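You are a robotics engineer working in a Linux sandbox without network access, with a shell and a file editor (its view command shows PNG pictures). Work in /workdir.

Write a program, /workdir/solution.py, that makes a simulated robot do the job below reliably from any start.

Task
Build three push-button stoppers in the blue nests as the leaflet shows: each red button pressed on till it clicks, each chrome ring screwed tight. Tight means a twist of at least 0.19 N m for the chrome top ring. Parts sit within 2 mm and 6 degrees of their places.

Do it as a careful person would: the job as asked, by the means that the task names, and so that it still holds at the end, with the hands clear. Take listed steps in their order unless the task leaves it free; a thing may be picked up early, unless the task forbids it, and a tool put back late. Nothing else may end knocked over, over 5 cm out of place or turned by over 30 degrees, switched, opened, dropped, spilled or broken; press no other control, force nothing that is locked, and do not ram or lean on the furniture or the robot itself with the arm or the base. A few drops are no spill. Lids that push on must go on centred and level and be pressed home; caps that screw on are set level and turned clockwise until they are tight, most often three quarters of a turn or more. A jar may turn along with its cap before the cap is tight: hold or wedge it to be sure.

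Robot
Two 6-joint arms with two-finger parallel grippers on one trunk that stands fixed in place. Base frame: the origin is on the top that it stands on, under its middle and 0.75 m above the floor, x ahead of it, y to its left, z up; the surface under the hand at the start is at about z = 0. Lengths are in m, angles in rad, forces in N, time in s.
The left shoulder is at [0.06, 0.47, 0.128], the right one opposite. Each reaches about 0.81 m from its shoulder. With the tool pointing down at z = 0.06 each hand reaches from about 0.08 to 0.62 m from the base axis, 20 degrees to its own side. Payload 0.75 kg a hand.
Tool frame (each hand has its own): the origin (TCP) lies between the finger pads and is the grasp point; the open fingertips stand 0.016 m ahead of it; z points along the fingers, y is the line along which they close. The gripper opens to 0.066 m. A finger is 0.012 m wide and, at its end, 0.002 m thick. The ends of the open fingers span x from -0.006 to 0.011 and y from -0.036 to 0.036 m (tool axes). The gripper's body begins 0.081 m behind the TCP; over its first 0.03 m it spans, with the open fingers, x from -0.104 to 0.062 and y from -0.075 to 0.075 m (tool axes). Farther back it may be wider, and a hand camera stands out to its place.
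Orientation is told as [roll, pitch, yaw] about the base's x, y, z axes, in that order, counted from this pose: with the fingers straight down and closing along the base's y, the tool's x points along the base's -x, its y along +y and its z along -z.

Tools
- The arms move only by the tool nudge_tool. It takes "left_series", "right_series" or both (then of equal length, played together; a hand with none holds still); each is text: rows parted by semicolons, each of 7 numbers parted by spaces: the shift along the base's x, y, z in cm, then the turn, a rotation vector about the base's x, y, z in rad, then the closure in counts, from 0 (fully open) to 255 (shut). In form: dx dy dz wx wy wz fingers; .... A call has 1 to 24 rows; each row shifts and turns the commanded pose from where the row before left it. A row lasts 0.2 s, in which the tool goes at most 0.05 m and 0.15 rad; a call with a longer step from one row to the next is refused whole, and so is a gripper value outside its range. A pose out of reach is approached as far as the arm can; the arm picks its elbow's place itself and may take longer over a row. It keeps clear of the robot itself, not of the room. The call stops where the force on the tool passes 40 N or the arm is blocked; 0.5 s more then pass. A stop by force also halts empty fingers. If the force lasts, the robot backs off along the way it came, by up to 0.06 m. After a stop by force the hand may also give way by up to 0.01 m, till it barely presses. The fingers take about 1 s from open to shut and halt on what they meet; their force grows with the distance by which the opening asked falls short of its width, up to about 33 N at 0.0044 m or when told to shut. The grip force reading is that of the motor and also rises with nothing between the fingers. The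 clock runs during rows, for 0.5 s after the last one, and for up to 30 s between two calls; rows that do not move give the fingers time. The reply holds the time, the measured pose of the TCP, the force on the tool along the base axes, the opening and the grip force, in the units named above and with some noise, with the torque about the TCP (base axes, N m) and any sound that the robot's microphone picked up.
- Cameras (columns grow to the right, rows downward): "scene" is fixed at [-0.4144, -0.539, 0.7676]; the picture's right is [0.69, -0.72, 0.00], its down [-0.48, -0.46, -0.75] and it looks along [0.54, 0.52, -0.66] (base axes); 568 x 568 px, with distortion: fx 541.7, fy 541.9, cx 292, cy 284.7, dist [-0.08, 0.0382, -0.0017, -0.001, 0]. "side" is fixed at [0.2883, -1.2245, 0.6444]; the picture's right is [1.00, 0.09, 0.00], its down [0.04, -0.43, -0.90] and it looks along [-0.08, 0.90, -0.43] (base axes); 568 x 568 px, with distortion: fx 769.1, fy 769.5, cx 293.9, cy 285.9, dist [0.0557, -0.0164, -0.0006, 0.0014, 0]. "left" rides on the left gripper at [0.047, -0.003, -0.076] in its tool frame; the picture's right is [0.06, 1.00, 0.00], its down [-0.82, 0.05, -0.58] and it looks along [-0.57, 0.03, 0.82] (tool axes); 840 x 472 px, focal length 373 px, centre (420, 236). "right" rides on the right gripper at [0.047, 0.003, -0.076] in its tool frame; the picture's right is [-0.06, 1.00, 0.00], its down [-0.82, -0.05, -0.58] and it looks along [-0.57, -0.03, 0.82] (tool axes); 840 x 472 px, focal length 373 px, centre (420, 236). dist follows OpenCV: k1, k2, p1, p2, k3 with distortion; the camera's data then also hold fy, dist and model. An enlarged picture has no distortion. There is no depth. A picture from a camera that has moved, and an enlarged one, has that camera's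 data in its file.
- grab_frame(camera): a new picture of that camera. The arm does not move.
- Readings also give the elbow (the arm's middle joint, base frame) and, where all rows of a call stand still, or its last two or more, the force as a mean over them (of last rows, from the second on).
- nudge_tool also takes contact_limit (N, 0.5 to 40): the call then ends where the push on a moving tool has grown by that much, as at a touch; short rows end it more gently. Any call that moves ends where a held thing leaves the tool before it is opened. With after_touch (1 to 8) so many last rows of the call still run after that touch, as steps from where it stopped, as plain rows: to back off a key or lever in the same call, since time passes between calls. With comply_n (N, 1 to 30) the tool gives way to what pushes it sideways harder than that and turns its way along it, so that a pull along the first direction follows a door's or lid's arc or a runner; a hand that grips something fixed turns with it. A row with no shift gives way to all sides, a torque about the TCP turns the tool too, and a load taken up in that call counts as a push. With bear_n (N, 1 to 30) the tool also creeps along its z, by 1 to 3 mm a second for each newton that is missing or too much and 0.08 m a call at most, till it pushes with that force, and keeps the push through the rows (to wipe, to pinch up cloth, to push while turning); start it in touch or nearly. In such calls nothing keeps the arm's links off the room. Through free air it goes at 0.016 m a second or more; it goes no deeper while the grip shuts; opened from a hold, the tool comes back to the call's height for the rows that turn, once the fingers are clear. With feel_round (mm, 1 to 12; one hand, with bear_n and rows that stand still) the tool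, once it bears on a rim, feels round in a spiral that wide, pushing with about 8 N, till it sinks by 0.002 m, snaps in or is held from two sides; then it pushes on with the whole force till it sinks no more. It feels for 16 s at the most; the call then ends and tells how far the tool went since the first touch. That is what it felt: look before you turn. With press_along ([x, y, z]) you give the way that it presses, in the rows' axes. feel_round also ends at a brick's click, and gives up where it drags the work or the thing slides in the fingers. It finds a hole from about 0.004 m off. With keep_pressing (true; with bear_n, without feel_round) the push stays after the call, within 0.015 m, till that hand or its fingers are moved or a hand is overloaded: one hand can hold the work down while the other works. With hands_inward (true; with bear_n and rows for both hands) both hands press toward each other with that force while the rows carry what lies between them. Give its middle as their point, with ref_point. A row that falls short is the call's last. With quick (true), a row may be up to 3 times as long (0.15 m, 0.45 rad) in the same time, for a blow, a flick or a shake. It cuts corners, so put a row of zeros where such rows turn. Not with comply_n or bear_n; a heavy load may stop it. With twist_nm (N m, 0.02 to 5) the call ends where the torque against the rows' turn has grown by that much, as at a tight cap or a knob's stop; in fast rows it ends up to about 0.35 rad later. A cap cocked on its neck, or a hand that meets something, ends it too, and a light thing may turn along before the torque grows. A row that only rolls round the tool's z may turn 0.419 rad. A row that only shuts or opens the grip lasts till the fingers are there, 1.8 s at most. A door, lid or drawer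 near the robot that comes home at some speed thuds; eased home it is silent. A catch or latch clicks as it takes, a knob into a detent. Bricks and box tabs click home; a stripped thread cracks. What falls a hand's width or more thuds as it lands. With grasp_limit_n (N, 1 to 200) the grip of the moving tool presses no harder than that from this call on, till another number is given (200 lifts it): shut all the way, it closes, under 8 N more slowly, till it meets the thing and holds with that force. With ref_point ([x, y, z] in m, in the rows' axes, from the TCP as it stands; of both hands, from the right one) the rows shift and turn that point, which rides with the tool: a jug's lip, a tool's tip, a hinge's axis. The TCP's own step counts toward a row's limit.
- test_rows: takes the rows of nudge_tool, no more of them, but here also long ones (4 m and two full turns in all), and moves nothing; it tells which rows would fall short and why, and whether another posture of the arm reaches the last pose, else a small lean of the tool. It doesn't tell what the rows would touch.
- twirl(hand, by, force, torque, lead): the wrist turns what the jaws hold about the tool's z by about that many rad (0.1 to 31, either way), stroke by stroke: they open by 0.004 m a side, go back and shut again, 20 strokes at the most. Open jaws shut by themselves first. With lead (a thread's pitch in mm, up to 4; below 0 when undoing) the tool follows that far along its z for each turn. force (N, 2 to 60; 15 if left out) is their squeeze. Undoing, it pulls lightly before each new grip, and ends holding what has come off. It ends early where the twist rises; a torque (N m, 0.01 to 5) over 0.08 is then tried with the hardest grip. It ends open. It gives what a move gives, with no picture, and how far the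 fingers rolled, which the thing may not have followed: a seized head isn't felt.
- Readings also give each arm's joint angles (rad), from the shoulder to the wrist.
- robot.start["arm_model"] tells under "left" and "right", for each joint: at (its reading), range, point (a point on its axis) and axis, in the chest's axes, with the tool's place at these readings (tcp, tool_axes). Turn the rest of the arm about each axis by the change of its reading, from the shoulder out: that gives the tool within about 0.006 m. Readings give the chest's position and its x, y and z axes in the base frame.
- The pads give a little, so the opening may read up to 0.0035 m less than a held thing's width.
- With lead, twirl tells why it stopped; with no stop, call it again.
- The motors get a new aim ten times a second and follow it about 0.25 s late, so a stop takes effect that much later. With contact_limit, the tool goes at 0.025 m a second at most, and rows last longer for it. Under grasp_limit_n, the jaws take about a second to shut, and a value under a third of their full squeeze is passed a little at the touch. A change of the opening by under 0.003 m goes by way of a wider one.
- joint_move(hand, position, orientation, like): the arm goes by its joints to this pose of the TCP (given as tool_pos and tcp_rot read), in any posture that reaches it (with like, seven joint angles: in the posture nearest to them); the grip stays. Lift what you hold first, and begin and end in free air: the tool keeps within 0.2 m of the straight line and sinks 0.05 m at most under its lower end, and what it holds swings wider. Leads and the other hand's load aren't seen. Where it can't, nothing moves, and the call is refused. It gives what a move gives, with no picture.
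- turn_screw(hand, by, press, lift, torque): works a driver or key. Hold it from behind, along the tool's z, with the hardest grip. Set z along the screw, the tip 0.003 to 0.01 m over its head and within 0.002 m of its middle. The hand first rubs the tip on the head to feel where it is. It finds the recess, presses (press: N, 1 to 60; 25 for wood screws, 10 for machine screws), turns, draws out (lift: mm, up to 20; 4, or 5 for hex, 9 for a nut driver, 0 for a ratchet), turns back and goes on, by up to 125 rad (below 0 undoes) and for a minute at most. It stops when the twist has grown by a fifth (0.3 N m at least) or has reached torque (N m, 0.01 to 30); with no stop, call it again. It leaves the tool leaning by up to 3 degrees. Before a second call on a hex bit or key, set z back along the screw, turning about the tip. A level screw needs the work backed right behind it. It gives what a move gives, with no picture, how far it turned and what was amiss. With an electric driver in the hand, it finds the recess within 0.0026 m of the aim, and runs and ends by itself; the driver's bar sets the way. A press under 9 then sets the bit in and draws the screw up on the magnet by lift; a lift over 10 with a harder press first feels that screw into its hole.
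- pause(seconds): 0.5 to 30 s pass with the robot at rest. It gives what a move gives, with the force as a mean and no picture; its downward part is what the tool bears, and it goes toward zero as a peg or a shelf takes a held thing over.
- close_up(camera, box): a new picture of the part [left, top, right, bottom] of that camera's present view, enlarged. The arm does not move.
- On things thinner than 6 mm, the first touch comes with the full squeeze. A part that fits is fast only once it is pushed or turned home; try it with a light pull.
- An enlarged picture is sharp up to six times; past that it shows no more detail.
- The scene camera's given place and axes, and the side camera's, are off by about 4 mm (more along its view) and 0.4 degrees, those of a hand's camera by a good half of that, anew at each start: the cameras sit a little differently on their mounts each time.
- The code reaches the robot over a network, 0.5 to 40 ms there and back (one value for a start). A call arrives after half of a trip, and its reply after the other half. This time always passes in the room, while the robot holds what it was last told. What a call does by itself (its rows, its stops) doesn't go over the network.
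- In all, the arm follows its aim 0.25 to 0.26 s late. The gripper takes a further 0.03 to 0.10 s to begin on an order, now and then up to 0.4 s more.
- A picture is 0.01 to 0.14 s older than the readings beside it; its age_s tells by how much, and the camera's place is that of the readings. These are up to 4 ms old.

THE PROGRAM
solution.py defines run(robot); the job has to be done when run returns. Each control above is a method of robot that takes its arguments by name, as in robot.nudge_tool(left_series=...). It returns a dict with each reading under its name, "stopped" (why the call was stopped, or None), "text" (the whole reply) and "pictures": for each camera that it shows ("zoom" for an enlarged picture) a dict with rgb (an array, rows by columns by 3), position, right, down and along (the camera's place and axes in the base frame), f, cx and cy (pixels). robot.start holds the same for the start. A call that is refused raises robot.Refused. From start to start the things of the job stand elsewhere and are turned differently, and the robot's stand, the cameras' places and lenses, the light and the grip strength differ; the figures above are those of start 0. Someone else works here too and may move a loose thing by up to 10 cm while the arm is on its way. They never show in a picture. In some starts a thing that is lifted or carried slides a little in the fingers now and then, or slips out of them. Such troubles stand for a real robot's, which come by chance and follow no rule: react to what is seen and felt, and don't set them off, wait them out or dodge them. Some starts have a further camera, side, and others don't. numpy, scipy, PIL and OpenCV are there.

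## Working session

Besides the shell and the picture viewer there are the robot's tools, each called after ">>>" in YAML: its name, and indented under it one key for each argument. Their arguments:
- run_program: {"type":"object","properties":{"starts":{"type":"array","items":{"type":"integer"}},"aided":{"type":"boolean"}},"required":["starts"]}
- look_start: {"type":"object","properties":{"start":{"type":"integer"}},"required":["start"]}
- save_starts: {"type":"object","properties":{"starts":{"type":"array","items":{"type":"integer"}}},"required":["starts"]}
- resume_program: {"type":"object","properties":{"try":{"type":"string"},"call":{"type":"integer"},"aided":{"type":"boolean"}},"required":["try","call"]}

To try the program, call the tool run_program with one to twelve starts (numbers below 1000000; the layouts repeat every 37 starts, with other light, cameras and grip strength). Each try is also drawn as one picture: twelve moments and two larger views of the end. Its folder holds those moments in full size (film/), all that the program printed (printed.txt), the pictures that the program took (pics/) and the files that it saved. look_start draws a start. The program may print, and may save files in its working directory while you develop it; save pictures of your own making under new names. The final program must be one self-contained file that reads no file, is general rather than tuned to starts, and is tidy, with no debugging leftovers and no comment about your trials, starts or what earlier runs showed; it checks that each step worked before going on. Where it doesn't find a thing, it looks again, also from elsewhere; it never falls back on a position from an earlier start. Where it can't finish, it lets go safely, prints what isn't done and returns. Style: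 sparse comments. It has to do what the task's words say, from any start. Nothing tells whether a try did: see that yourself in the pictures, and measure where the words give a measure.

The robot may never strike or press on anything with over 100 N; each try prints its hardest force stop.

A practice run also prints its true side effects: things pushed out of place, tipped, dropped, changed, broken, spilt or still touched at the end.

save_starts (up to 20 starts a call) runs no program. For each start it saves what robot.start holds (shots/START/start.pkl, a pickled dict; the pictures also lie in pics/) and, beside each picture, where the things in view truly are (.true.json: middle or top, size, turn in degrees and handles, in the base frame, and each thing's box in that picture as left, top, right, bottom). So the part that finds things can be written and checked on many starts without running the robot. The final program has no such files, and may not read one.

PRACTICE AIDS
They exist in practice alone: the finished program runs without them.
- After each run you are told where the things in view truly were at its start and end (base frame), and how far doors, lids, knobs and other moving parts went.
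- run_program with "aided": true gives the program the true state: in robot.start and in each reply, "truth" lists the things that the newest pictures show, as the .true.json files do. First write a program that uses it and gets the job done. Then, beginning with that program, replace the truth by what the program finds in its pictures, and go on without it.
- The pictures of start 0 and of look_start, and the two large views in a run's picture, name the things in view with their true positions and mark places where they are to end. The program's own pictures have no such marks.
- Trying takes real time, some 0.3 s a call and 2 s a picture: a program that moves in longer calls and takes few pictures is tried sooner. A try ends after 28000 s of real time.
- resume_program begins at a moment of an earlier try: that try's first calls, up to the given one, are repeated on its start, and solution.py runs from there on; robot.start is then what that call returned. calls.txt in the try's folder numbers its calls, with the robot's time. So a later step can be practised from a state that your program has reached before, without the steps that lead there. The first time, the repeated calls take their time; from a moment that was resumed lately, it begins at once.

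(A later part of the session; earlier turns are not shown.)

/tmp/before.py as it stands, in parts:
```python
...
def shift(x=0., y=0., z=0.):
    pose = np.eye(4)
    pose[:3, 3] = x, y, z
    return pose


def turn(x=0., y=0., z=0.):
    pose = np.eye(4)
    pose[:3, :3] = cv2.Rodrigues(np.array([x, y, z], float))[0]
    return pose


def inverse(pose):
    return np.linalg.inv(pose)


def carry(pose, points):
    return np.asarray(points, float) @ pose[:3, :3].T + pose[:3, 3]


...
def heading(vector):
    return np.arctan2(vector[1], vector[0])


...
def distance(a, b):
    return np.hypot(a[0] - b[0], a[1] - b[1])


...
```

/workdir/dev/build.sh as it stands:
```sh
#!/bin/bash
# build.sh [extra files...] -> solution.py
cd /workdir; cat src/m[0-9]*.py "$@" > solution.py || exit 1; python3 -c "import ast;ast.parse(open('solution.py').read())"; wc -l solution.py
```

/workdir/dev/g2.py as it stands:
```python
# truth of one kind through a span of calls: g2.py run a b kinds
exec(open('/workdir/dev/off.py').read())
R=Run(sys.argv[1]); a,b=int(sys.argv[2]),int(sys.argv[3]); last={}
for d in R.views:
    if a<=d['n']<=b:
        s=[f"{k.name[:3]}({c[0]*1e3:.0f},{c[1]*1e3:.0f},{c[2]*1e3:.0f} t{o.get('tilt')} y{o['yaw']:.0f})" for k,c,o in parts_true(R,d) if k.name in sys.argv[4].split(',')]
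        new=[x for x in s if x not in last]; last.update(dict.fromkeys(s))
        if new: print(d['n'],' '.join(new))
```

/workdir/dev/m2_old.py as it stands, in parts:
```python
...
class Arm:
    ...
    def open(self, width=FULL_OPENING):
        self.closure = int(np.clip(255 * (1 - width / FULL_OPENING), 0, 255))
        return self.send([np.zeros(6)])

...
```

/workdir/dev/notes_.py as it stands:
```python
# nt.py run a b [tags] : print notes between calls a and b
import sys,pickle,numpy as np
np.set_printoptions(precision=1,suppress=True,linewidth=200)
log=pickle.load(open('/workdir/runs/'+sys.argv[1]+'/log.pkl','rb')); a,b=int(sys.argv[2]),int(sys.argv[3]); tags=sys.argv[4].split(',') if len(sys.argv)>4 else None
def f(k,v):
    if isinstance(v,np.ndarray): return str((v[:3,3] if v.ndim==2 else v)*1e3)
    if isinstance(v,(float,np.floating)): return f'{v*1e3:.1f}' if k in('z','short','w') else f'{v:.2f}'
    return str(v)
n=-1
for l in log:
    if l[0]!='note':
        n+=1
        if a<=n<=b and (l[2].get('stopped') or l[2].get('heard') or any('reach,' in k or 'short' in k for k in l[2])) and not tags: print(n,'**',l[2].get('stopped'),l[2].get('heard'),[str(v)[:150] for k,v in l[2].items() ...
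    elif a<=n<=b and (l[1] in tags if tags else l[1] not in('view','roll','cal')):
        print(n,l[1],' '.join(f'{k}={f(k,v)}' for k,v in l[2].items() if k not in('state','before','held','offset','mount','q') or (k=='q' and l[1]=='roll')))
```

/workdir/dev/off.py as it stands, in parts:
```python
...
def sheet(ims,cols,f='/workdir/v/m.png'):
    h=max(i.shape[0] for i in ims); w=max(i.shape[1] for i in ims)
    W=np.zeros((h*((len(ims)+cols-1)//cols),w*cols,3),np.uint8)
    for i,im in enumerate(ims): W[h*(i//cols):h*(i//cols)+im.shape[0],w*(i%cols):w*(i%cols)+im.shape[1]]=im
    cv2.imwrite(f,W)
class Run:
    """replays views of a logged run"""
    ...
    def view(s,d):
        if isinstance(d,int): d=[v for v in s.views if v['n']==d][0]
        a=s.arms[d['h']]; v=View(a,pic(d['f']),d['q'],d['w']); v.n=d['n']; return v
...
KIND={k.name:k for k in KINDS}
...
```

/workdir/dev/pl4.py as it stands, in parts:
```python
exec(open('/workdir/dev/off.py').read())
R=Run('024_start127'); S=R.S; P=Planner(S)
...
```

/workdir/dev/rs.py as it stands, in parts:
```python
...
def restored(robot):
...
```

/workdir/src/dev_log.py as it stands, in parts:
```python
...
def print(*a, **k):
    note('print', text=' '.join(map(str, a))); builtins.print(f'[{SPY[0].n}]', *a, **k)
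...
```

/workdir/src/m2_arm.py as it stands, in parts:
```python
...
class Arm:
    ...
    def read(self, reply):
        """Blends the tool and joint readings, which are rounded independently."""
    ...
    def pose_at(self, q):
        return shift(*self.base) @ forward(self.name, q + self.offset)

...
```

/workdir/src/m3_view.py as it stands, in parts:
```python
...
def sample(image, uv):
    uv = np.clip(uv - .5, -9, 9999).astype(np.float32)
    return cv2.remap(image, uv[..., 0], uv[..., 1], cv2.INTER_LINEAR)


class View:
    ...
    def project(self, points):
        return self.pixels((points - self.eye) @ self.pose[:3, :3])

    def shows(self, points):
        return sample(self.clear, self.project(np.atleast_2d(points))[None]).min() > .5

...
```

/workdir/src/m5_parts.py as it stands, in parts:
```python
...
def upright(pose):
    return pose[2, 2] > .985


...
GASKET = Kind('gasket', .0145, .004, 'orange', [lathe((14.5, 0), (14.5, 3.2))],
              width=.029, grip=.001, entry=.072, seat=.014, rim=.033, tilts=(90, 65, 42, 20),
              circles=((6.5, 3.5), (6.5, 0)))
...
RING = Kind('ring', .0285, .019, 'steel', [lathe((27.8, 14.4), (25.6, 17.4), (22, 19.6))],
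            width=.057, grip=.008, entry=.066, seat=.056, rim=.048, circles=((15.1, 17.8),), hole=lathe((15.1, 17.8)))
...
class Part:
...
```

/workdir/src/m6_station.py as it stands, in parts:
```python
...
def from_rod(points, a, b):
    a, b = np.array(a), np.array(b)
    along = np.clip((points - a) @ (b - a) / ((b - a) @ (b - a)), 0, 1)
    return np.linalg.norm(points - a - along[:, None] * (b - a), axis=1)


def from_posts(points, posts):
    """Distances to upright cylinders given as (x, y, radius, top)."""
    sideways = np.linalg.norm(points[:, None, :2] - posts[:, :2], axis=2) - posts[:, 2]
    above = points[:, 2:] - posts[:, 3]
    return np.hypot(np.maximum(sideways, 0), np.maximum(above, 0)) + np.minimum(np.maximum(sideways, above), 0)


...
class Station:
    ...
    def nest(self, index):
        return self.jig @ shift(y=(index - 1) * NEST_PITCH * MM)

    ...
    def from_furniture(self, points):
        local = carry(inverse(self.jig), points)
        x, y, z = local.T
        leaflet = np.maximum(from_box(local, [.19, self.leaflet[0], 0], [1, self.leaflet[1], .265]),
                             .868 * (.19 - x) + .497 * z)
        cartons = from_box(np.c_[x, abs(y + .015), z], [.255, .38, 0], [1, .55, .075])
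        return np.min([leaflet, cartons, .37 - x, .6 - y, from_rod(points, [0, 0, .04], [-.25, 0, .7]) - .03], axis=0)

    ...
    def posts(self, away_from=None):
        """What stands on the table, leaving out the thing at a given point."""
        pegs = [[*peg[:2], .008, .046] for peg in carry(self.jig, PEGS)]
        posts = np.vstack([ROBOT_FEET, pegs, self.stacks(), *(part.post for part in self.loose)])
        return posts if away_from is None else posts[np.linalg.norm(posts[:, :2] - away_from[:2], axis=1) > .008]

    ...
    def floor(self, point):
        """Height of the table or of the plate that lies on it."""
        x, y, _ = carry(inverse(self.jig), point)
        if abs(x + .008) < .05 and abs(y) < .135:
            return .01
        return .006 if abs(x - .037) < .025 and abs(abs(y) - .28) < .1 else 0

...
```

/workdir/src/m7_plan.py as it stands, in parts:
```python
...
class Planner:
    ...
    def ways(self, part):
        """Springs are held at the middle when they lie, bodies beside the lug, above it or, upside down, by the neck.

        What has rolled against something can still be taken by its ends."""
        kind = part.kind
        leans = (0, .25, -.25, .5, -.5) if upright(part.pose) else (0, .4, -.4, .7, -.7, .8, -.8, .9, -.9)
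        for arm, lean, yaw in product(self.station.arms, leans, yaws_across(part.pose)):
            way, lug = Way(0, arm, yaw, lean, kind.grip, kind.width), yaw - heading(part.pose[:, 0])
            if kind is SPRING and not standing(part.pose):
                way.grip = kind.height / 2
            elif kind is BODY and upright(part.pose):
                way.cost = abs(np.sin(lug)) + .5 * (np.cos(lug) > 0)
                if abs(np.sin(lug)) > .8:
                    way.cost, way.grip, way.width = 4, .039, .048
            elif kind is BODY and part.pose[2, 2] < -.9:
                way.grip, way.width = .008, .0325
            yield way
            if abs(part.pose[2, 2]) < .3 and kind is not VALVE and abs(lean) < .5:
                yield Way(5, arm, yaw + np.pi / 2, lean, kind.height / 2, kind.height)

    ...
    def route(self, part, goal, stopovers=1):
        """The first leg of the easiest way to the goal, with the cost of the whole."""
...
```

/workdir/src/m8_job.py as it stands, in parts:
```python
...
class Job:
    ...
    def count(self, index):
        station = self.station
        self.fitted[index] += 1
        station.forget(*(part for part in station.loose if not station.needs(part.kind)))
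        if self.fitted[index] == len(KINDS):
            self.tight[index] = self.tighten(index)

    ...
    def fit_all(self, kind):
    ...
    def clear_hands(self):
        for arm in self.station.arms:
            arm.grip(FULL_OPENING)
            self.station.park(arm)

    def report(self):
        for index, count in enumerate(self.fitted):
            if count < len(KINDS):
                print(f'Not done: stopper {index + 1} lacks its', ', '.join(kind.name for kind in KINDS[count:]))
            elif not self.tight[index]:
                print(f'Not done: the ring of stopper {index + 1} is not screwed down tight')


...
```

```bash
cd /workdir; ls runs/024_start127 runs/024_start127/film; cat runs/024_start127/printed.txt; python3 dev/g2.py 024_start127 660 720 ring | tail -30; cat src/m3_view.py
```

```text
runs/024_start127:
calls.txt
film
film.png
log.pkl
pics
printed.txt
solution.py

runs/024_start127/film:
00_0s.png
01_47s.png
02_122s.png
03_176s.png
04_250s.png
05_348s.png
06_537s.png
07_736s.png
08_909s.png
09_1064s.png
10_1311s.png
11_1535s.png
[691] a ring slipped out of the fingers
[703] a ring is not where it was
[708] a ring is out of reach
[710] a ring is out of reach
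[809] a ring is out of reach
[918] a ring is out of reach
[922] a ring is out of reach
[924] a ring is out of reach
[926] a ring is out of reach
[928] a ring is out of reach
[930] a ring is out of reach
[1032] a ring is out of reach
[1036] a ring is out of reach
[1038] a ring is out of reach
[1044] Not done: stopper 3 lacks its ring
end 1044 1534.8
679 rin(414,18,10 t0 y-144) rin(275,-16,61 t0 y21)


# ---------------------------------------------------------------- pictures

FINGERTIPS = np.array([[-1, 0, 16], [8.5, 0, 16]]) * MM
PAD = np.array([.002, 0, .012])


def camera_pose(picture):
    u, _, v = np.linalg.svd(np.array([picture['right'], picture['down'], picture['along']], float).T)
    pose = shift(*picture['position'])
    pose[:3, :3] = u @ v
    return pose


def sample(image, uv):
    uv = np.clip(uv - .5, -9, 9999).astype(np.float32)
    return cv2.remap(image, uv[..., 0], uv[..., 1], cv2.INTER_LINEAR)


class View:
    """A hand camera's picture; its pose follows the arm's present calibration."""

    def __init__(self, arm, picture, q, opening):
        self.arm, self.q, self.opening, self.white_balance = arm, q, opening, arm.white_balance
        self.focal, self.centre = picture['f'], np.array([picture['cx'], picture['cy']])
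        self.image = cv2.GaussianBlur((picture['rgb'] * arm.white_balance).astype(np.float32), (0, 0), .6)
        self.colours = colour_maps(self.image)
        self.update()

    def update(self):
        self.tool = self.arm.pose_at(self.q)
        self.pose = self.tool @ self.arm.mount
        self.eye = self.pose[:3, 3]
        self.clear = np.ones(self.image.shape[:2], np.float32)
        for side in (-1, 1):
            self.blank(self.clear, carry(self.tool, finger_corners(side, self.opening)), 3)

    def pixels(self, local):
        return local[..., :2] / np.maximum(local[..., 2:], .004) * self.focal + self.centre

    def project(self, points):
        return self.pixels((points - self.eye) @ self.pose[:3, :3])

    def shows(self, points):
        return sample(self.clear, self.project(np.atleast_2d(points))[None]).min() > .5

    def blank(self, mask, points, margin=1):
        polygon = cv2.convexHull(self.project(points).astype(np.int32))
        cv2.fillConvexPoly(mask, polygon, 0)
        cv2.polylines(mask, [polygon], True, 0, max(2 * margin, 1))


def colour_maps(image):
    """Soft masks of the colours that matter; black and steel are told apart against the mat's brightness."""
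    r, g, b = np.log(cv2.GaussianBlur(image, (0, 0), .7) + 8).transpose(2, 0, 1)
    glare = ramp(r, 5.3, 5.55)
    maps = {'blue': ramp(b - r, .38, .73) * ramp(b - g, .05, .23),
            'mat': ramp(g - r, .05, .16) * ramp(g - b, -.02, .04),
            'red': ramp(r - g, .3, .6) * ramp(b - g, -.47, -.27),
            'orange': (ramp(r - b + .35 * glare, .65, 1.05) * ramp(g - b + .17 * glare, .32, .52)
                       * ramp(r - g, .15, .35))}
    green = maps['mat'] * (g - r) > .23
    level = np.percentile(g[green], 30) if green.sum() > 2000 else np.log(75)
    sharp = np.log(image[..., 1] + 8)
    texture = cv2.blur(np.hypot(cv2.Sobel(sharp, -1, 1, 0), cv2.Sobel(sharp, -1, 0, 1)) / 8, (3, 3))
    maps['grey'] = np.clip(1 - sum(maps.values()), 0, 1)
    maps['steel'] = maps['grey'] * ramp(g - level, .15, .45)
    maps['black'] = maps['grey'] - maps['steel']
    maps['brown'] = ramp(r - b, .25, .5)
    maps['wire'] = maps['grey'] * ramp(texture, .02, .045) * ramp(cv2.dilate(g, np.ones((3, 3))) - level, -.1, .2)
    return maps


def finger_corners(side, opening):
    corners = np.array([[8.5, 0, 16], [-1, 0, 16], [8.5, 2, 16], [-18, 0, -60], [31, 0, -60], [31, 32, -60],
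                        [-18, 32, -60]]) * MM
    return (corners + [0, opening / 2, 0]) * [1, side, 1]


# ---------------------------------------------------------------- fitting outlines to pictures

ROUND = np.linspace(0, 2 * np.pi, 48, endpoint=False)


def lathe(*profile, x=0, y=0):
    """Points of a round, convex piece from (radius, height) pairs in mm."""
    return np.vstack([np.c_[x + r * np.cos(ROUND), y + r * np.sin(ROUND), np.full(len(ROUND), z)]
                      for r, z in profile]) * MM


def block(xs, ys, zs):
    return np.array([[x, y, z] for x in xs for y in ys for z in zs]) * MM


def silhouette(view, pose, piece, spacing=3):
    """Evenly spaced points of a convex piece's outline, with outward normals in the picture."""
    uv = view.project(carry(pose, piece))
    order = cv2.convexHull(uv.astype(np.float32), returnPoints=False).ravel()
    order = np.r_[order, order[0]]
    sides = np.diff(uv[order], axis=0)
    lengths = np.linalg.norm(sides, axis=1) + 1e-9
    ends = np.cumsum(lengths)
    count = int(np.clip(ends[-1] / spacing, 16, 160))
    along = (np.arange(count) + .5) * ends[-1] / count
    k = np.searchsorted(ends, along)
    back = ((ends[k] - along) / lengths[k])[:, None]
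    return piece[order[k]] * back + piece[order[k + 1]] * (1 - back), sides[k, ::-1] * [1, -1] / lengths[k, None]


def covered(view, pose, points, piece):
    """How many pixels deep the points lie inside a piece's outline."""
    polygon = cv2.convexHull(view.project(carry(pose, piece)).astype(np.float32))
    pixels = view.project(carry(pose, points)).tolist()
    return np.array([cv2.pointPolygonTest(polygon, (u, v), True) for u, v in pixels])


def find_edges(view, uv, normals, inner, outer, reach):
    """Offsets along the normals to the strongest edge between the two colours."""
    offsets = np.arange(-reach - 4, reach + 4.1, .5)
    line = uv[:, None] + normals[:, None] * offsets[:, None]
    colour, inner, outer = (sample(image, line) for image in (view.image, inner, outer))
    count, rows = len(offsets) - 16, np.arange(len(uv))
    contrast = np.linalg.norm(colour[:, 9:-7] - colour[:, 7:-9], axis=2)
    gate = (inner[:, 2:2 + count] + inner[:, 4:4 + count]) * (outer[:, 12:12 + count] + outer[:, 14:14 + count]) / 4
    k = np.clip((np.sqrt(contrast) * gate).argmax(1), 1, count - 2)
    for _ in range(2):
        k = np.clip(k + np.argmax([contrast[rows, k + d] for d in (-1, 0, 1)], axis=0) - 1, 1, count - 2)
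    before, peak, after = (contrast[rows, k + d] for d in (-1, 0, 1))
    fraction = np.clip(.5 * (before - after) / np.minimum(before - 2 * peak + after, -1e-6), -1, 1)
    return offsets[8 + k] + .5 * fraction, (gate[rows, k] > .4) & (peak > 2.5)


@dataclass
class Fit:
    pose: np.ndarray
    edges: int
    support: float
    information: np.ndarray


def fit_outline(view, outline, guess, spread, reaches, clear=None):
    """Moves a model until its outline lies on the picture's edges.

    The outline yields (points, normals, inner colour, outer colour). The spread is the doubt in the guess: six
    deviations along the base axes, or a matrix whose columns are the ways it may be wrong."""
    spread = np.asarray(spread, float)
    prior = np.linalg.inv(np.diag(spread ** 2) if spread.ndim == 1 else spread @ spread.T)
    pose, clear = guess, view.clear if clear is None else clear
    for reach in reaches:
        found, expected = [np.zeros((0, 7))], 0
        for points, normals, inner, outer in outline(view, pose):
            if len(points):
                uv = view.project(carry(pose, points))
                offset, good = find_edges(view, uv, normals, inner, outer, reach)
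                visible = sample(clear, uv[None])[0] > .9
                found.append(np.c_[points, normals, uv + normals * offset[:, None]][good & visible])
                expected += visible.sum()
        points, normals, edges = np.hsplit(np.vstack(found), [3, 5])
        for _ in range(4):
            world = carry(pose, points)
            local = (world - view.eye) @ view.pose[:3, :3]
            miss = ((edges - view.pixels(local)) * normals).sum(1)
            slope = np.c_[normals, -(normals * local[:, :2]).sum(1) / local[:, 2]] * view.focal / local[:, 2:]
            slope = slope @ view.pose[:3, :3].T
            jacobian = np.c_[slope, np.cross(world - pose[:3, 3], slope)]
            weighted = jacobian.T / (1 + (miss / max(.2 * reach, .5)) ** 2) / max(.3 * reach, 1) ** 2
            information = weighted @ jacobian
            pull = weighted @ miss - prior @ step_between(guess, pose)
            pose = stepped(pose, np.linalg.solve(information + prior, pull))
    close = int((abs(miss) < 1.2).sum())
    return Fit(pose, close, close / max(expected, 1), information)
```

View /workdir/runs/024_start127/film.png

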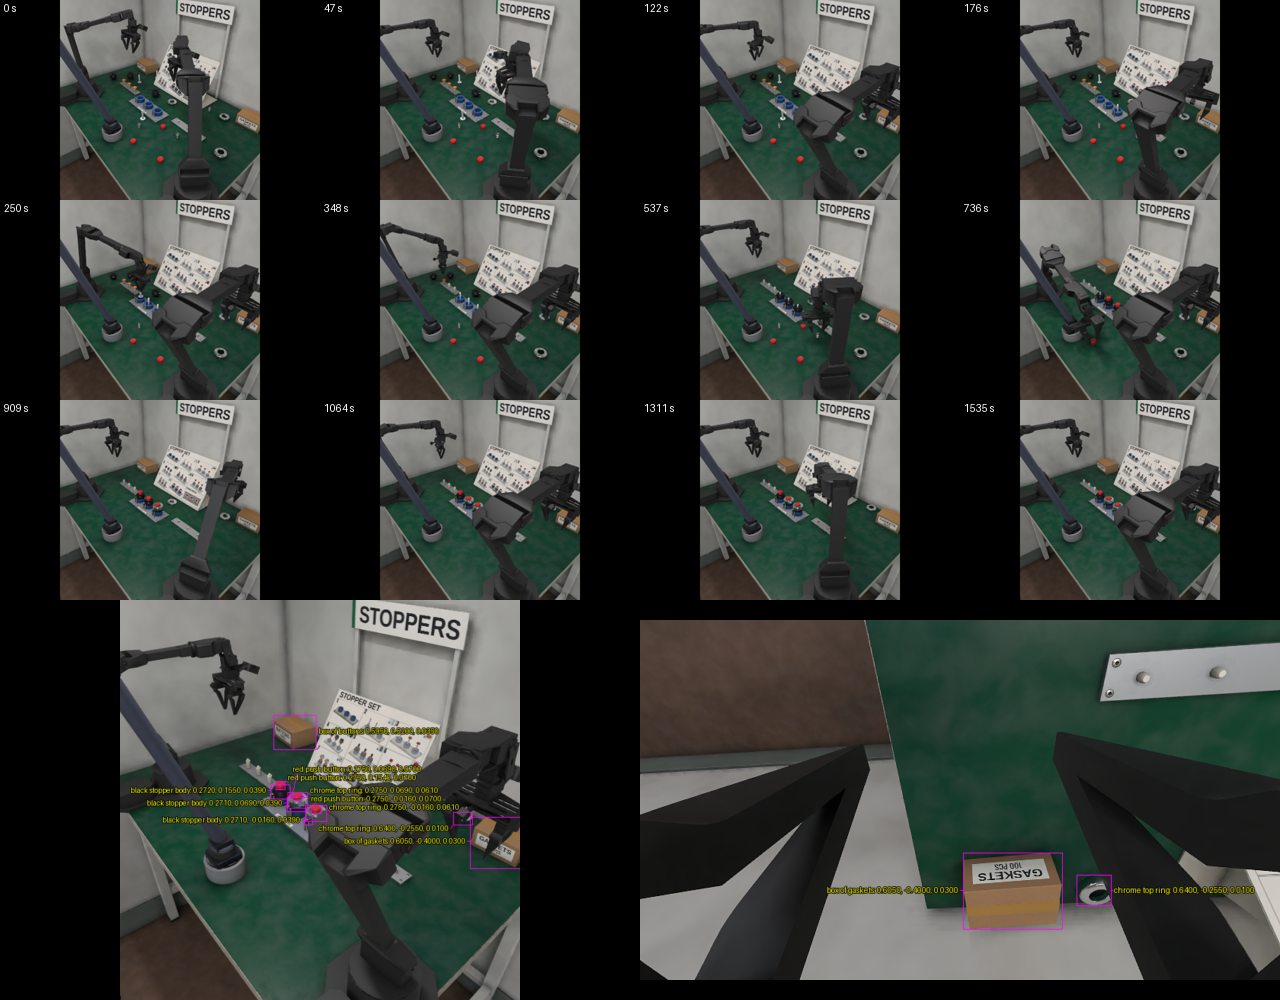

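```bash
cd /workdir; cat > dev/w1.py <<'E'
exec(open('/workdir/dev/off.py').read())
R=Run('024_start127'); S=R.S
ims=[]
ds=[d for d in R.views if 703<=d['n']<=712]
for d in ds[:4]:
    v=R.view(d)
    im=(255*(np.clip(v.image,0,255)/255)**.7).astype(np.uint8)[:,:,::-1].copy()
    for x,col in ((.37,(0,0,255)),(.40,(0,255,255)),(.43,(255,0,0)),(.46,(255,0,255))):
        for u in v.project(carry(S.jig,[[x,y,0] for y in np.arange(-.6,.1,.01)])):
            cv2.circle(im,(int(u[0]),int(u[1])),1,col,-1)
    cv2.putText(im,str(d['n']),(5,20),0,.7,(255,255,255),2)
    ims.append(im)
sheet(ims,2)
E
OMP_NUM_THREADS=1 python3 dev/w1.py
```

```text
(no output)
```

View /workdir/v/m.png

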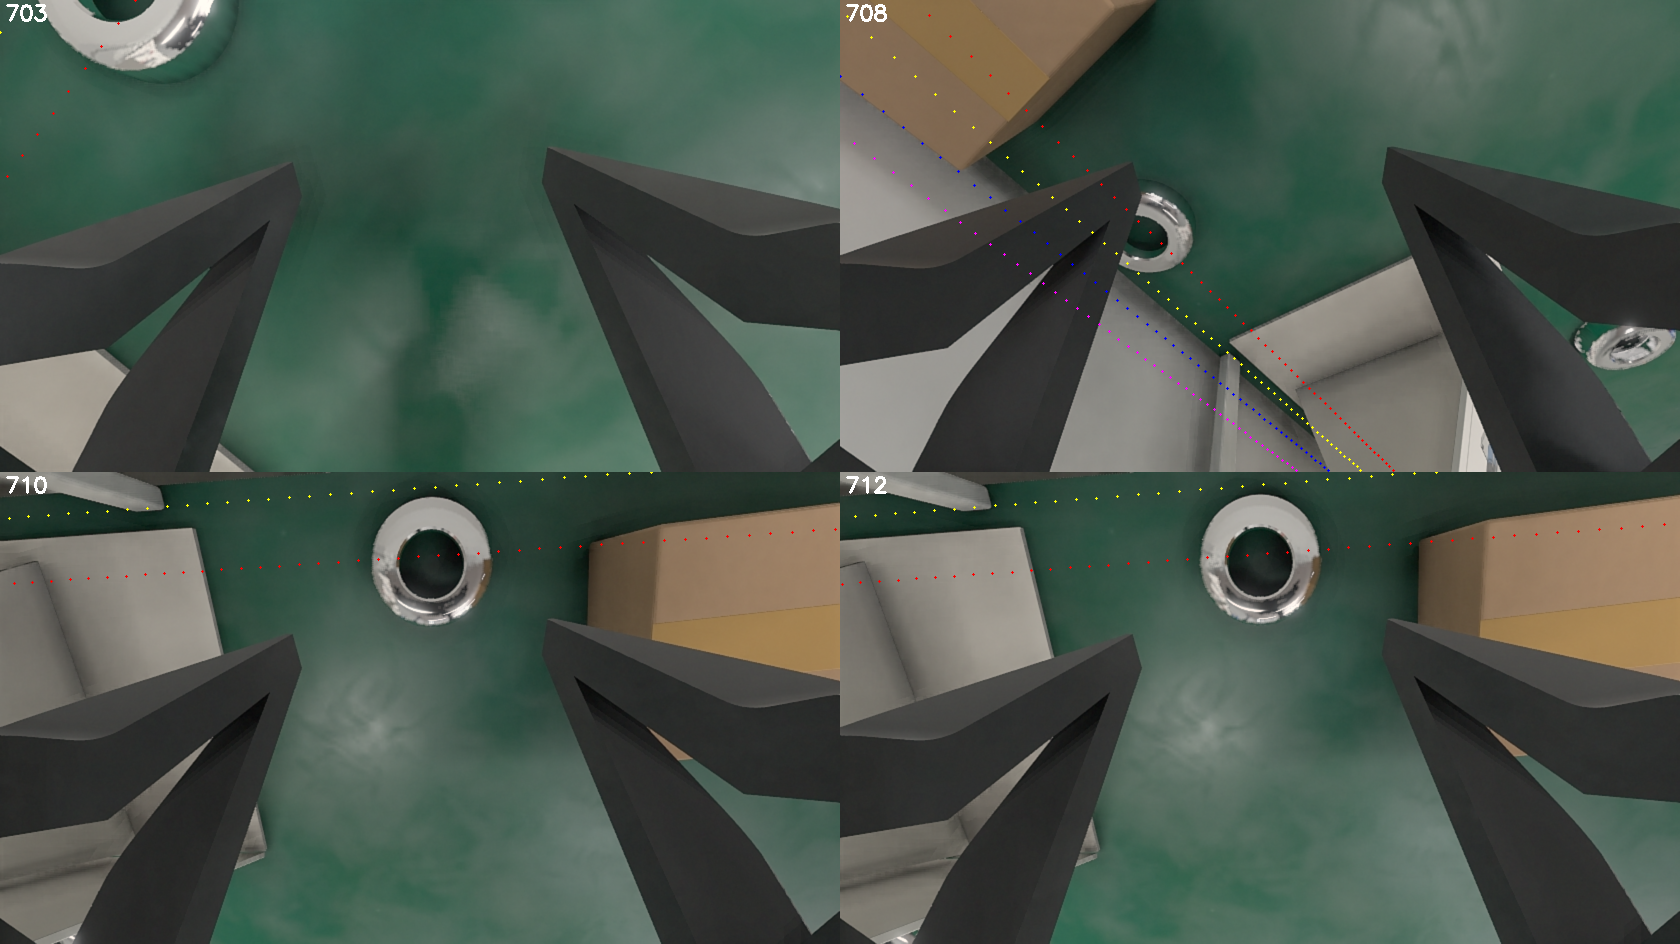

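```bash
cd /workdir; cat > dev/w2.py <<'E'
exec(open('/workdir/dev/off.py').read())
from multiprocessing import Pool
def one(name):
    R=Run(name); S=R.S; xs=np.arange(.34,.48,.002); out=[]
    for d in R.views[:60]:
        v=None
        a=R.arms[d['h']]; cam=a.pose_at(d['q'])@a.mount
        for y in (-.34,-.3,-.27,.28,.32):
            pts=carry(S.jig,[[x,y,0] for x in xs]); loc=carry(inverse(cam),pts)
            if (loc[:,2]<.05).any() or np.linalg.norm(loc,axis=1).max()>.55 or (abs(loc[:,0]/loc[:,2])>1.05).any() or (abs(loc[:,1]/loc[:,2])>.6).any(): continue
            v=v or R.view(d)
            if not v.shows(pts): continue
            m=sample(v.colours['mat'],v.project(pts)[None])[0]
            if m[:12].mean()>.7 and m[-8:].mean()<.2: out.append((y,xs[np.where(m>.5)[0].max()]))
    o=np.array(out)
    return name,S.jig[:2,3].round(3).tolist(),round(float(np.degrees(heading(S.jig[:,0]))),1),[(np.round(np.percentile(o[(o[:,0]>0)==s,1],[10,50,90])*1e3).tolist()) for s in (0,1) if len(o) and ((o[:,0]>0)==s).any()]
for r in Pool(2).map(one,sorted(os.path.basename(f) for f in glob.glob('/workdir/runs/02[34]_*')),1): print(*r)
E
OMP_NUM_THREADS=1 python3 dev/w2.py 2>&1 | tail -26
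```

```text
023_start111 [0.227, -0.03] 0.2 [[389.0, 408.0, 410.0]]
023_start112 [0.268, -0.03] 0.5 [[406.0, 406.0, 406.0], [412.0, 412.0, 412.0]]
023_start113 [0.324, 0.024] 0.2 []
023_start114 [0.268, 0.073] 0.9 [[410.0, 410.0, 410.0], [412.0, 412.0, 412.0]]
023_start115 [0.327, 0.071] -0.2 [[404.0, 404.0, 404.0]]
023_start116 [0.33, 0.019] -0.2 [[410.0, 410.0, 410.0]]
023_start117 [0.273, 0.068] -0.3 []
023_start118 [0.322, 0.02] -0.0 [[406.0, 406.0, 406.0], [402.0, 403.0, 404.0]]
023_start119 [0.225, 0.072] 0.2 [[408.0, 408.0, 409.0]]
023_start120 [0.324, 0.017] -0.5 []
023_start121 [0.32, 0.017] -0.3 [[408.0, 408.0, 408.0], [398.0, 412.0, 412.0]]
023_start122 [0.276, -0.029] 0.3 []
024_start123 [0.322, 0.021] 0.1 []
024_start124 [0.324, 0.021] 0.2 [[408.0, 408.0, 408.0], [410.0, 410.0, 410.0]]
024_start125 [0.273, 0.072] 0.7 []
024_start126 [0.225, -0.029] 0.0 []
024_start127 [0.265, 0.071] 0.3 [[412.0, 412.0, 412.0]]
024_start128 [0.275, -0.03] 0.0 []
024_start129 [0.328, 0.015] -0.1 [[406.0, 406.0, 406.0]]
024_start130 [0.329, 0.023] 0.3 [[412.0, 412.0, 412.0], [412.0, 414.0, 414.0]]
024_start148 [0.228, -0.03] 0.3 [[406.0, 407.0, 408.0]]
024_start149 [0.268, -0.029] 0.6 [[408.0, 408.0, 408.0]]
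024_start150 [0.324, 0.024] 0.1 []
024_start151 [0.269, 0.073] 0.8 []
```

```bash
cd /workdir; cat > dev/pl5.py <<'E'
# upright parts moved by up to 10 cm: how many are stuck
exec(open('/workdir/dev/off.py').read())
import time,collections
from multiprocessing import Pool
NAMES=sorted(os.path.basename(f) for f in glob.glob('/workdir/runs/024_*'))+[f'018_start{k}' for k in range(8,20)]
def case(seed):
    rng=np.random.default_rng(seed); R=Run(NAMES[seed%len(NAMES)]); S=R.S; P=Planner(S)
    fits=[l[2] for l in R.log if l[:2]==('note','fit')]
    out=[]
    for _ in range(6):
        f=fits[rng.integers(len(fits))]; st=f['state']; kind=KIND[f['kind']]
        if kind is GASKET: continue
        S.fitted[:]=st['fitted']; S.loose=[Part(KIND[n],*x) for n,*x in st['loose']]
        p=min(S.loose,key=lambda p:distance(p.middle,f['at'])); G=S.nest(f['index'])@shift(z=kind.seat)@turn(z=np.pi)
        if not upright(p.pose): continue
        S.loose.remove(p); old=p.pose
        for t in range(200):
            a=rng.uniform(0,7); xy=old[:3,3]*[1,1,0]+rng.uniform(.07,.11)*np.array([np.cos(a),np.sin(a),0])
            p.pose=shift(*xy)@turn(z=rng.uniform(0,7))
            pts=carry(p.pose,np.vstack(kind.pieces)); l=carry(inverse(S.jig),pts)
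            x,y,z=l.T
            bad=(x>.405)|((x>.19)&(y>S.leaflet[0])&(y<S.leaflet[1]))|((x>.255)&(abs(y+.015)>.38))|(pts[:,0]<-.08)
            if not bad.any() and from_posts(pts,S.posts()).min()>.012 and not any(S.floor(q) for q in pts): break
        else: continue
        S.loose.append(p); s=''; t=time.time()
        for leg in range(4):
            w=P.route(p,G)
            if w.arm is None: s+=' STUCK'; break
            s+=f' | {w.arm.name[0]} c{w.cost:.0f} l{w.lean}'
            if w.target is G: s+=' goal'; break
            p.pose=w.target
        out.append((kind.name,s,xy,carry(inverse(S.jig),xy),time.time()-t))
    return out
D=sum(Pool(2).map(case,range(int(sys.argv[1])),1),[])
print(len(D),'cases, goal',sum('goal' in d[1] for d in D),'max time',round(max(d[4] for d in D)),'steep',sum('l0.7' in d[1] or 'l-0.7' in d[1] or '0.9' in d[1] for d in D))
print('\n'.join(f'{k} {(xy[:2]*1e3).round()} loc {(l[:2]*1e3).round()}{s}' for k,s,xy,l,dt in sorted(D,key=lambda d:d[0]) if 'goal' not in s or '0.7' in s or '0.9' in s))
E
time OMP_NUM_THREADS=1 python3 dev/pl5.py 120
```

```text
618 cases, goal 612 max time 6 steep 0
ring [ 624. -250.] loc [ 357. -323.] STUCK
ring [ 614. -275.] loc [ 348. -348.] STUCK
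ring [ 601. -177.] loc [ 335. -250.] STUCK
ring [ 672. -127.] loc [ 350. -148.] STUCK
spring [ 623. -148.] loc [ 357. -221.] STUCK
valve [623. 408.] loc [360. 335.] STUCK
real	2m54.701s
user	5m43.126s
sys	0m0.537s
```

```bash
cd /workdir; python3 - <<'E'
import re
p='src/m6_station.py'; s=open(p).read()
assert s.count('.37 - x, .6 - y')==1
s=s.replace("return np.min([leaflet, cartons, .37 - x, .6 - y, from_rod(points, [0, 0, .04], [-.25, 0, .7]) - .03], axis=0)","return np.min([leaflet, cartons, .395 - x, .6 - y, from_rod(points, [0, 0, .04], [-.25, 0, .7]) - .03], axis=0)")
open(p,'w').write(s)
p='src/m7_plan.py'; s=open(p).read()
a="""        leans = (0, .25, -.25, .5, -.5) if upright(part.pose) else (0, .4, -.4, .7, -.7, .8, -.8, .9, -.9)
"""
b="""        leans = (0, .25, -.25, .5, -.5, .7, -.7) if upright(part.pose) else (0, .4, -.4, .7, -.7, .8, -.8, .9, -.9)
"""
assert a in s; s=s.replace(a,b)
a="""                way.grip, way.width = .008, .0325
            yield way
"""
b="""                way.grip, way.width = .008, .0325
            way.cost += 4 * (upright(part.pose) and abs(lean) > .5)
            yield way
"""
assert a in s; s=s.replace(a,b)
open(p,'w').write(s)
E
awk 'length>120' src/m*.py; time OMP_NUM_THREADS=1 python3 dev/pl5.py 120
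```

```text
618 cases, goal 617 max time 6 steep 3
ring [ 614. -275.] loc [ 348. -348.] | r c21 l0.7 goal
ring [ 601. -177.] loc [ 335. -250.] | r c10 l0.7 goal
ring [ 672. -127.] loc [ 350. -148.] | r c12 l0.7 goal
spring [ 623. -148.] loc [ 357. -221.] STUCK
real	3m9.239s
user	6m11.683s
sys	0m0.488s
```

```bash
cd /workdir; cat dev/rs.py; cat src/t_step.py; sed -n 700,712p runs/024_start127/calls.txt | cut -c1-150
```

```text
# rs.py run call : writes src/dev_state.py with the job's state at the last logged state at or before that call
import sys; sys.path.insert(0,'/workdir/dev')
from off import *
import base64,zlib
R=Run(sys.argv[1]); call=int(sys.argv[2]); n=-1
for l in R.log:
    if l[0]!='note': n+=1
    elif n<=call and 'state' in l[2]: st=l[2]['state']; at=n
    elif l[1]=='cal': cal=l[2]
print('state from call',at)
d=dict(state=st,cal=cal,arms={a.name:(a.stated_mount,a.white_balance) for a in R.S.arms})
def plain(x):
    if isinstance(x,np.ndarray): return ('A',x.tolist())
    if isinstance(x,dict): return {k:plain(v) for k,v in x.items()}
    if isinstance(x,(list,tuple)): return [plain(v) for v in x]
    return x.item() if isinstance(x,np.generic) else x
open('/workdir/src/dev_state.py','w').write('\n\nSAVED = '+repr(plain(d))+'''
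def unplain(x):
    if isinstance(x,tuple): return np.array(x[1])
    if isinstance(x,dict): return {k:unplain(v) for k,v in x.items()}
    return [unplain(v) for v in x] if isinstance(x,list) else x
def restored(robot):
    d=unplain(SAVED); r=robot.pause(seconds=.5)
    pic=dict(rgb=np.ones((472,840,3)),right=[1,0,0],down=[0,1,0],along=[0,0,1],position=[0,0,0])
    robot.start=dict(r,pictures={h:pic for h in SHOULDER}); job=Job(robot); S=job.station
    S.jig,S.leaflet=d['cal']['jig'],d['cal']['leaflet']
    for a in S.arms:
        a.stated_mount,a.white_balance=d['arms'][a.name]; a.offset,a.mount,a.base=d['cal']['arms'][a.name]; a.slack,a.closure=d['state']['arms'][a.name]
    job.fitted[:],job.stems=d['state']['fitted'],d['state']['stems']
    S.loose=[Part([k for k in KINDS if k.name==n][0],*x) for n,*x in d['state']['loose']]
    note('cal',**d['cal'])
    return job
''')

def camera_pose(picture):
    u, _, v = np.linalg.svd(np.array([picture['right'], picture['down'], picture['along']], float).T)
    pose = shift(*picture['position'])
    pose[:3, :3] = u @ v
    return pose


def run(robot):
    import pickle
    LOG=[]
    a=Arm(robot,'left')
    a.move(tool_pose([.28,.25,.2]),.03)
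    for tag,st,n in (('zero',[0]*6,6),('z',[0,0,-.0003,0,0,0],24),('yaw',[0,0,0,0,0,.002],24),('y',[0,.0003,0,0,0,0],24),('z1',[0,0,-.002,0,0,0],16)):
        st=np.array(st,float)
        if st.any(): a.send([st/np.linalg.norm(st)*(.025 if st[:3].any() else .06)]*2+[np.zeros(6)]*3)
        for k in range(n):
            q0=a.q; P=a.pose; r=a.send([st]+[np.zeros(6)]*2)
            LOG.append((tag,a.q-q0,step_between(P,a.pose),r['left_contact_force']))
    print(r['text'])
    pickle.dump(LOG,open('log.pkl','wb'))
700 914.5 s grab_frame
701 914.6 s test_rows
702 916.6 s nudge_tool
703 916.6 s grab_frame
704 918.0 s nudge_tool
705 918.8 s nudge_tool
706 921.9 s nudge_tool
707 926.8 s nudge_tool
708 926.8 s grab_frame
709 931.7 s nudge_tool
710 931.8 s grab_frame
711 933.7 s nudge_tool
712 933.7 s grab_frame
```

```bash
cd /workdir; python3 dev/rs.py 024_start127 708; cat > src/t_resume.py <<'E'


def _resumed(robot):
    job = restored(robot)
    job.fit_all(RING)
    job.clear_hands()
    job.report()
_run = _resumed
E
dev/build.sh src/dev_log.py src/dev_state.py src/t_resume.py
```

```text
state from call 708
1984 solution.py
```

>>> resume_program:
  try: "024_start127"
  call: 708

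```text
start 127: the program ran to its end; ended at 1188 s after 193 calls; force stops 0; side effects: none; picture: runs/025_start127/film.png
truly, at the start (base frame, m): white stopper valve middle [0.56, 0.348, 0.031], turned 140.0 degrees; orange valve gasket middle [0.315, 0.42, 0.036], turned -90.0 degrees; black stopper body middle [0.404, 0.475, 0.021], turned 144.0 degrees; small steel spring middle [0.134, -0.033, 0.011], turned 173.0 degrees; white stopper valve middle [0.188, 0.011, 0.031], turned 122.0 degrees; orange valve gasket middle [0.315, 0.35, 0.036], turned -90.0 degrees; black stopper body middle [0.294, 0.54, 0.021], turned -28.0 degrees; small steel spring middle [0.236, -0.215, 0.011], turned 85.0 degrees; white stopper valve middle [0.417, 0.375, 0.031], turned -38.0 degrees; orange valve gasket middle [0.315, 0.28, 0.036], turned -90.0 degrees; black stopper body middle [0.39, 0.145, 0.021], turned 16.0 degrees; small steel spring middle [0.532, -0.178, 0.011], turned -142.0 degrees; red push button middle [0.079, -0.274, 0.008], turned -171.0 degrees; chrome top ring middle [0.414, 0.018, 0.01], turned -144.0 degrees; red push button middle [0.05, -0.108, 0.008], turned -1.0 degrees; chrome top ring middle [0.305, -0.422, 0.01], turned 61.0 degrees
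truly, at the end (base frame, m): black stopper body middle [0.272, 0.07, 0.039], turned -92.0 degrees; small steel spring middle [0.275, 0.154, 0.051], turned -138.0 degrees; white stopper valve middle [0.275, -0.016, 0.041], turned -120.0 degrees; black stopper body middle [0.271, 0.154, 0.039], turned -93.0 degrees; white stopper valve middle [0.275, 0.154, 0.041], turned -25.0 degrees; black stopper body middle [0.271, -0.016, 0.039], turned -93.0 degrees; small steel spring middle [0.275, 0.069, 0.051], turned -170.0 degrees; red push button middle [0.275, -0.016, 0.07], turned 99.0 degrees; chrome top ring middle [0.275, 0.154, 0.061], turned 36.0 degrees; red push button middle [0.275, 0.154, 0.07], turned 87.0 degrees; chrome top ring middle [0.275, -0.016, 0.061], turned 21.0 degrees; red push button middle [0.275, 0.069, 0.07], turned 175.0 degrees; chrome top ring middle [0.276, 0.069, 0.061], turned 25.0 degrees; box of buttons middle [0.595, 0.52, 0.035], turned -96.0 degrees; box of gaskets middle [0.605, -0.4, 0.03], turned -87.0 degrees
[193] Not done: the ring of stopper 1 is not screwed down tight
end 193 1187.7
```

```bash
cd /workdir; python3 dev/notes_.py 024_start127 0 700 'tighten>,screw>' | cut -c1-110 | tail -6; rm -rf keep/src_025; cp -r src keep/src_025; dev/build.sh; python3 dev/unused.py; awk 'length>120' solution.py | wc -l; grep -n "pickle\|open(\|truth\|note(" solution.py; cat src/m4_jig.py
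```

```text
648 screw> angle=5.10 tight=False twists=[0.1 0.  0.1 0.1 0.1 0.1]
677 screw> angle=4.37 tight=True twists=[0.  0.1 0.  0.1 0.3 0.4]
677 tighten> ok=True
1882 solution.py
once: ['run']
undefined set()
0


# ---------------------------------------------------------------- the jig, and calibration on it

NEST_PITCH = 85
NEST_TOP = .033
NEST = lathe((26, 9.5), (26, 32.3), (25, 33.3))


def jig_outline(view, pose):
    blue, mat, steel = (view.colours[name] for name in ('blue', 'mat', 'steel'))
    for y in (-NEST_PITCH, 0, NEST_PITCH):
        yield *silhouette(view, pose, NEST + [0, y * MM, 0]), blue, steel + mat
        floor, mouth = lathe((17, 9.5), y=y), lathe((17, 31.3), y=y)
        for near, far in ((floor, mouth), (mouth, floor)):
            points, normals = silhouette(view, pose, near)
            shown = covered(view, pose, points, far) > 2
            yield points[shown], -normals[shown], blue, view.colours['grey']
    points, normals = silhouette(view, pose, block((-58, 42), (-135, 135), (0, 8.8)), 6)
    top = points[:, 2] > .007
    yield points[top], normals[top], steel, mat


def fingertip_outline(view, pose):
    for side in (-1, 1):
        corners = np.array([[8.3, 0, 16], [-1, 0, 16], [-6.5, 0, -8.3]]) * MM + [0, side * view.opening / 2, 0]
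        for a, b in zip(corners, corners[1:]):
            along = np.diff(view.project(carry(pose, [a, b])), axis=0)[0]
            normal = along[::-1] * [-side, side] / np.linalg.norm(along)
            points = np.linspace(a, b, 16)[1:-1]
            yield points, np.tile(normal, (len(points), 1)), view.colours['black'], 1 - view.colours['black']


def plate_colour(view, jig):
    points = carry(jig, [[x, y, .01] for x in (-.02, .02, .033) for y in (-.125, -.0425, .0425, .125)])
    uv = view.project(points)[None]
    colours = sample(view.image, uv)[0] / view.white_balance
    return colours[(sample(view.clear, uv)[0] > .9) & (colours.max(1) < 235) & (colours.min(1) > 50)]


def find_jig(view):
    """Best place for three blue rings in a row."""
    cell, height = .003, NEST_TOP - .006
    xs, ys = np.meshgrid(np.arange(0, .6, cell), np.arange(-.4, .4, cell), indexing='ij')
    top = sample(view.colours['blue'], view.project(np.dstack([xs, ys, np.full_like(xs, height)])))
    u, v = np.mgrid[-45:46, -45:46] * cell
    best = 0, None
    for yaw in np.radians(np.arange(-60, 61, 4)):
        for pitch in np.array([.9, 1, 1.1]) * NEST_PITCH * MM:
            radius = np.min([np.hypot(u + k * pitch * np.sin(yaw), v - k * pitch * np.cos(yaw)) for k in (-1, 0, 1)], 0)
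            rings = (radius < .029) & (radius > .012)
            score = cv2.filter2D(top, -1, (rings - 1. * ((radius > .036) & (radius < .046))) / rings.sum())
            if score.max() > best[0]:
                best = score.max(), shift(xs.flat[score.argmax()], ys.flat[score.argmax()]) @ turn(z=yaw)
    return best[1] if best[0] > .35 else None


def align_jig(view, guess):
    """Swings the expected jig about the camera until its nests cover the blue in the picture."""
    template = np.zeros_like(view.clear)
    for y in (-NEST_PITCH, 0, NEST_PITCH):
        nest = np.ones_like(template)
        view.blank(nest, carry(guess, NEST + [0, y * MM, 0]))
        template += 1 - nest
    template = (template - cv2.blur(template, (41, 41))) * view.clear
    score = cv2.matchTemplate(cv2.copyMakeBorder(view.colours['blue'], 50, 50, 50, 50, 0), template, cv2.TM_CCORR)
    down, right = np.array(np.unravel_index(score.argmax(), score.shape)) - 50
    return view.pose @ turn(-down / view.focal, right / view.focal) @ inverse(view.pose) @ guess


class Calibration:
    """Joint offsets and camera mounts of both arms, and the jig's place, from views of the jig."""
    ARM_SPREAD = np.array([12, 12, 12, 50, 50, 50, 3, 3, 3, 6, 6, 6, 3, 3, 2]) * 1e-3
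    LOOSENESS = np.diag(np.array([.4, .4, .4, 1.5, 1.5, 1.5]) ** 2) * 1e-6

    def __init__(self, arms, jig):
        self.arms, self.jig = arms, jig
        self.values = np.r_[np.zeros(15 * len(arms)), jig[:2, 3], heading(jig[:, 0])]
        self.spread = np.r_[np.tile(self.ARM_SPREAD, len(arms)), .2, .2, .3]
        self.expected = self.values.copy()
        self.sightings = []
        self.fingertips, self.greys = ({arm: [] for arm in arms} for _ in range(2))

    def add(self, view, guess):
        fit = fit_outline(view, jig_outline, guess, [.03] * 3 + [.12] * 3, (16, 12, 8, 5, 3, 2, 2))
        if fit.edges < 90 or fit.support < .45:
            return False
        axes = np.kron(np.eye(2), fit.pose[:3, :3])
        doubt = np.linalg.inv(axes.T @ fit.information @ axes + np.eye(6) * 100) * 4 + self.LOOSENESS
        weight = np.linalg.inv(np.linalg.cholesky(doubt))
        self.sightings.append((view.arm, view.q, inverse(view.pose) @ fit.pose, weight))
        tips = fit_outline(view, fingertip_outline, view.tool, [.004] * 3 + [1e-5] * 3, (26, 14, 8, 4, 2, 2),
                           clear=np.ones_like(view.clear))
        if tips.support > .65:
            self.fingertips[view.arm].append((inverse(view.pose) @ tips.pose)[:3, 3])
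        self.greys[view.arm] += list(plate_colour(view, fit.pose))
        if len(self.greys[view.arm]) > 15:
            view.arm.white_balance = np.median([grey.mean() / grey for grey in self.greys[view.arm]], axis=0)
        self.solve()
        view.update()
        return True

    def residuals(self, values):
        x, y, yaw = values[-3:]
        jig, out = shift(x, y) @ turn(z=yaw), []
        own = dict(zip(self.arms, values[:-3].reshape(-1, 15)))
        for arm, q, seen, weight in self.sightings:
            offset, mount, base = np.split(own[arm], [6, 12])
            camera = shift(*base) @ forward(arm.name, q + offset) @ stepped(arm.stated_mount, mount)
            out.append(weight @ step_between(np.eye(4), inverse(jig) @ camera @ seen))
        for arm, seen in self.fingertips.items():
            if seen:
                out.append(carry(stepped(arm.stated_mount, own[arm][6:12]), np.median(seen, axis=0)) / .0004)
        return np.concatenate(out + [(values - self.expected) / self.spread])

    def solve(self):
        self.values = least_squares(self.residuals, self.values, x_scale=self.spread, loss='soft_l1', f_scale=2).x
        x, y, yaw = self.values[-3:]
        self.jig = shift(x, y) @ turn(z=yaw)
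        for arm, own in zip(self.arms, self.values[:-3].reshape(-1, 15)):
            arm.offset, arm.mount, arm.base = own[:6], stepped(arm.stated_mount, own[6:12]), own[12:]
```

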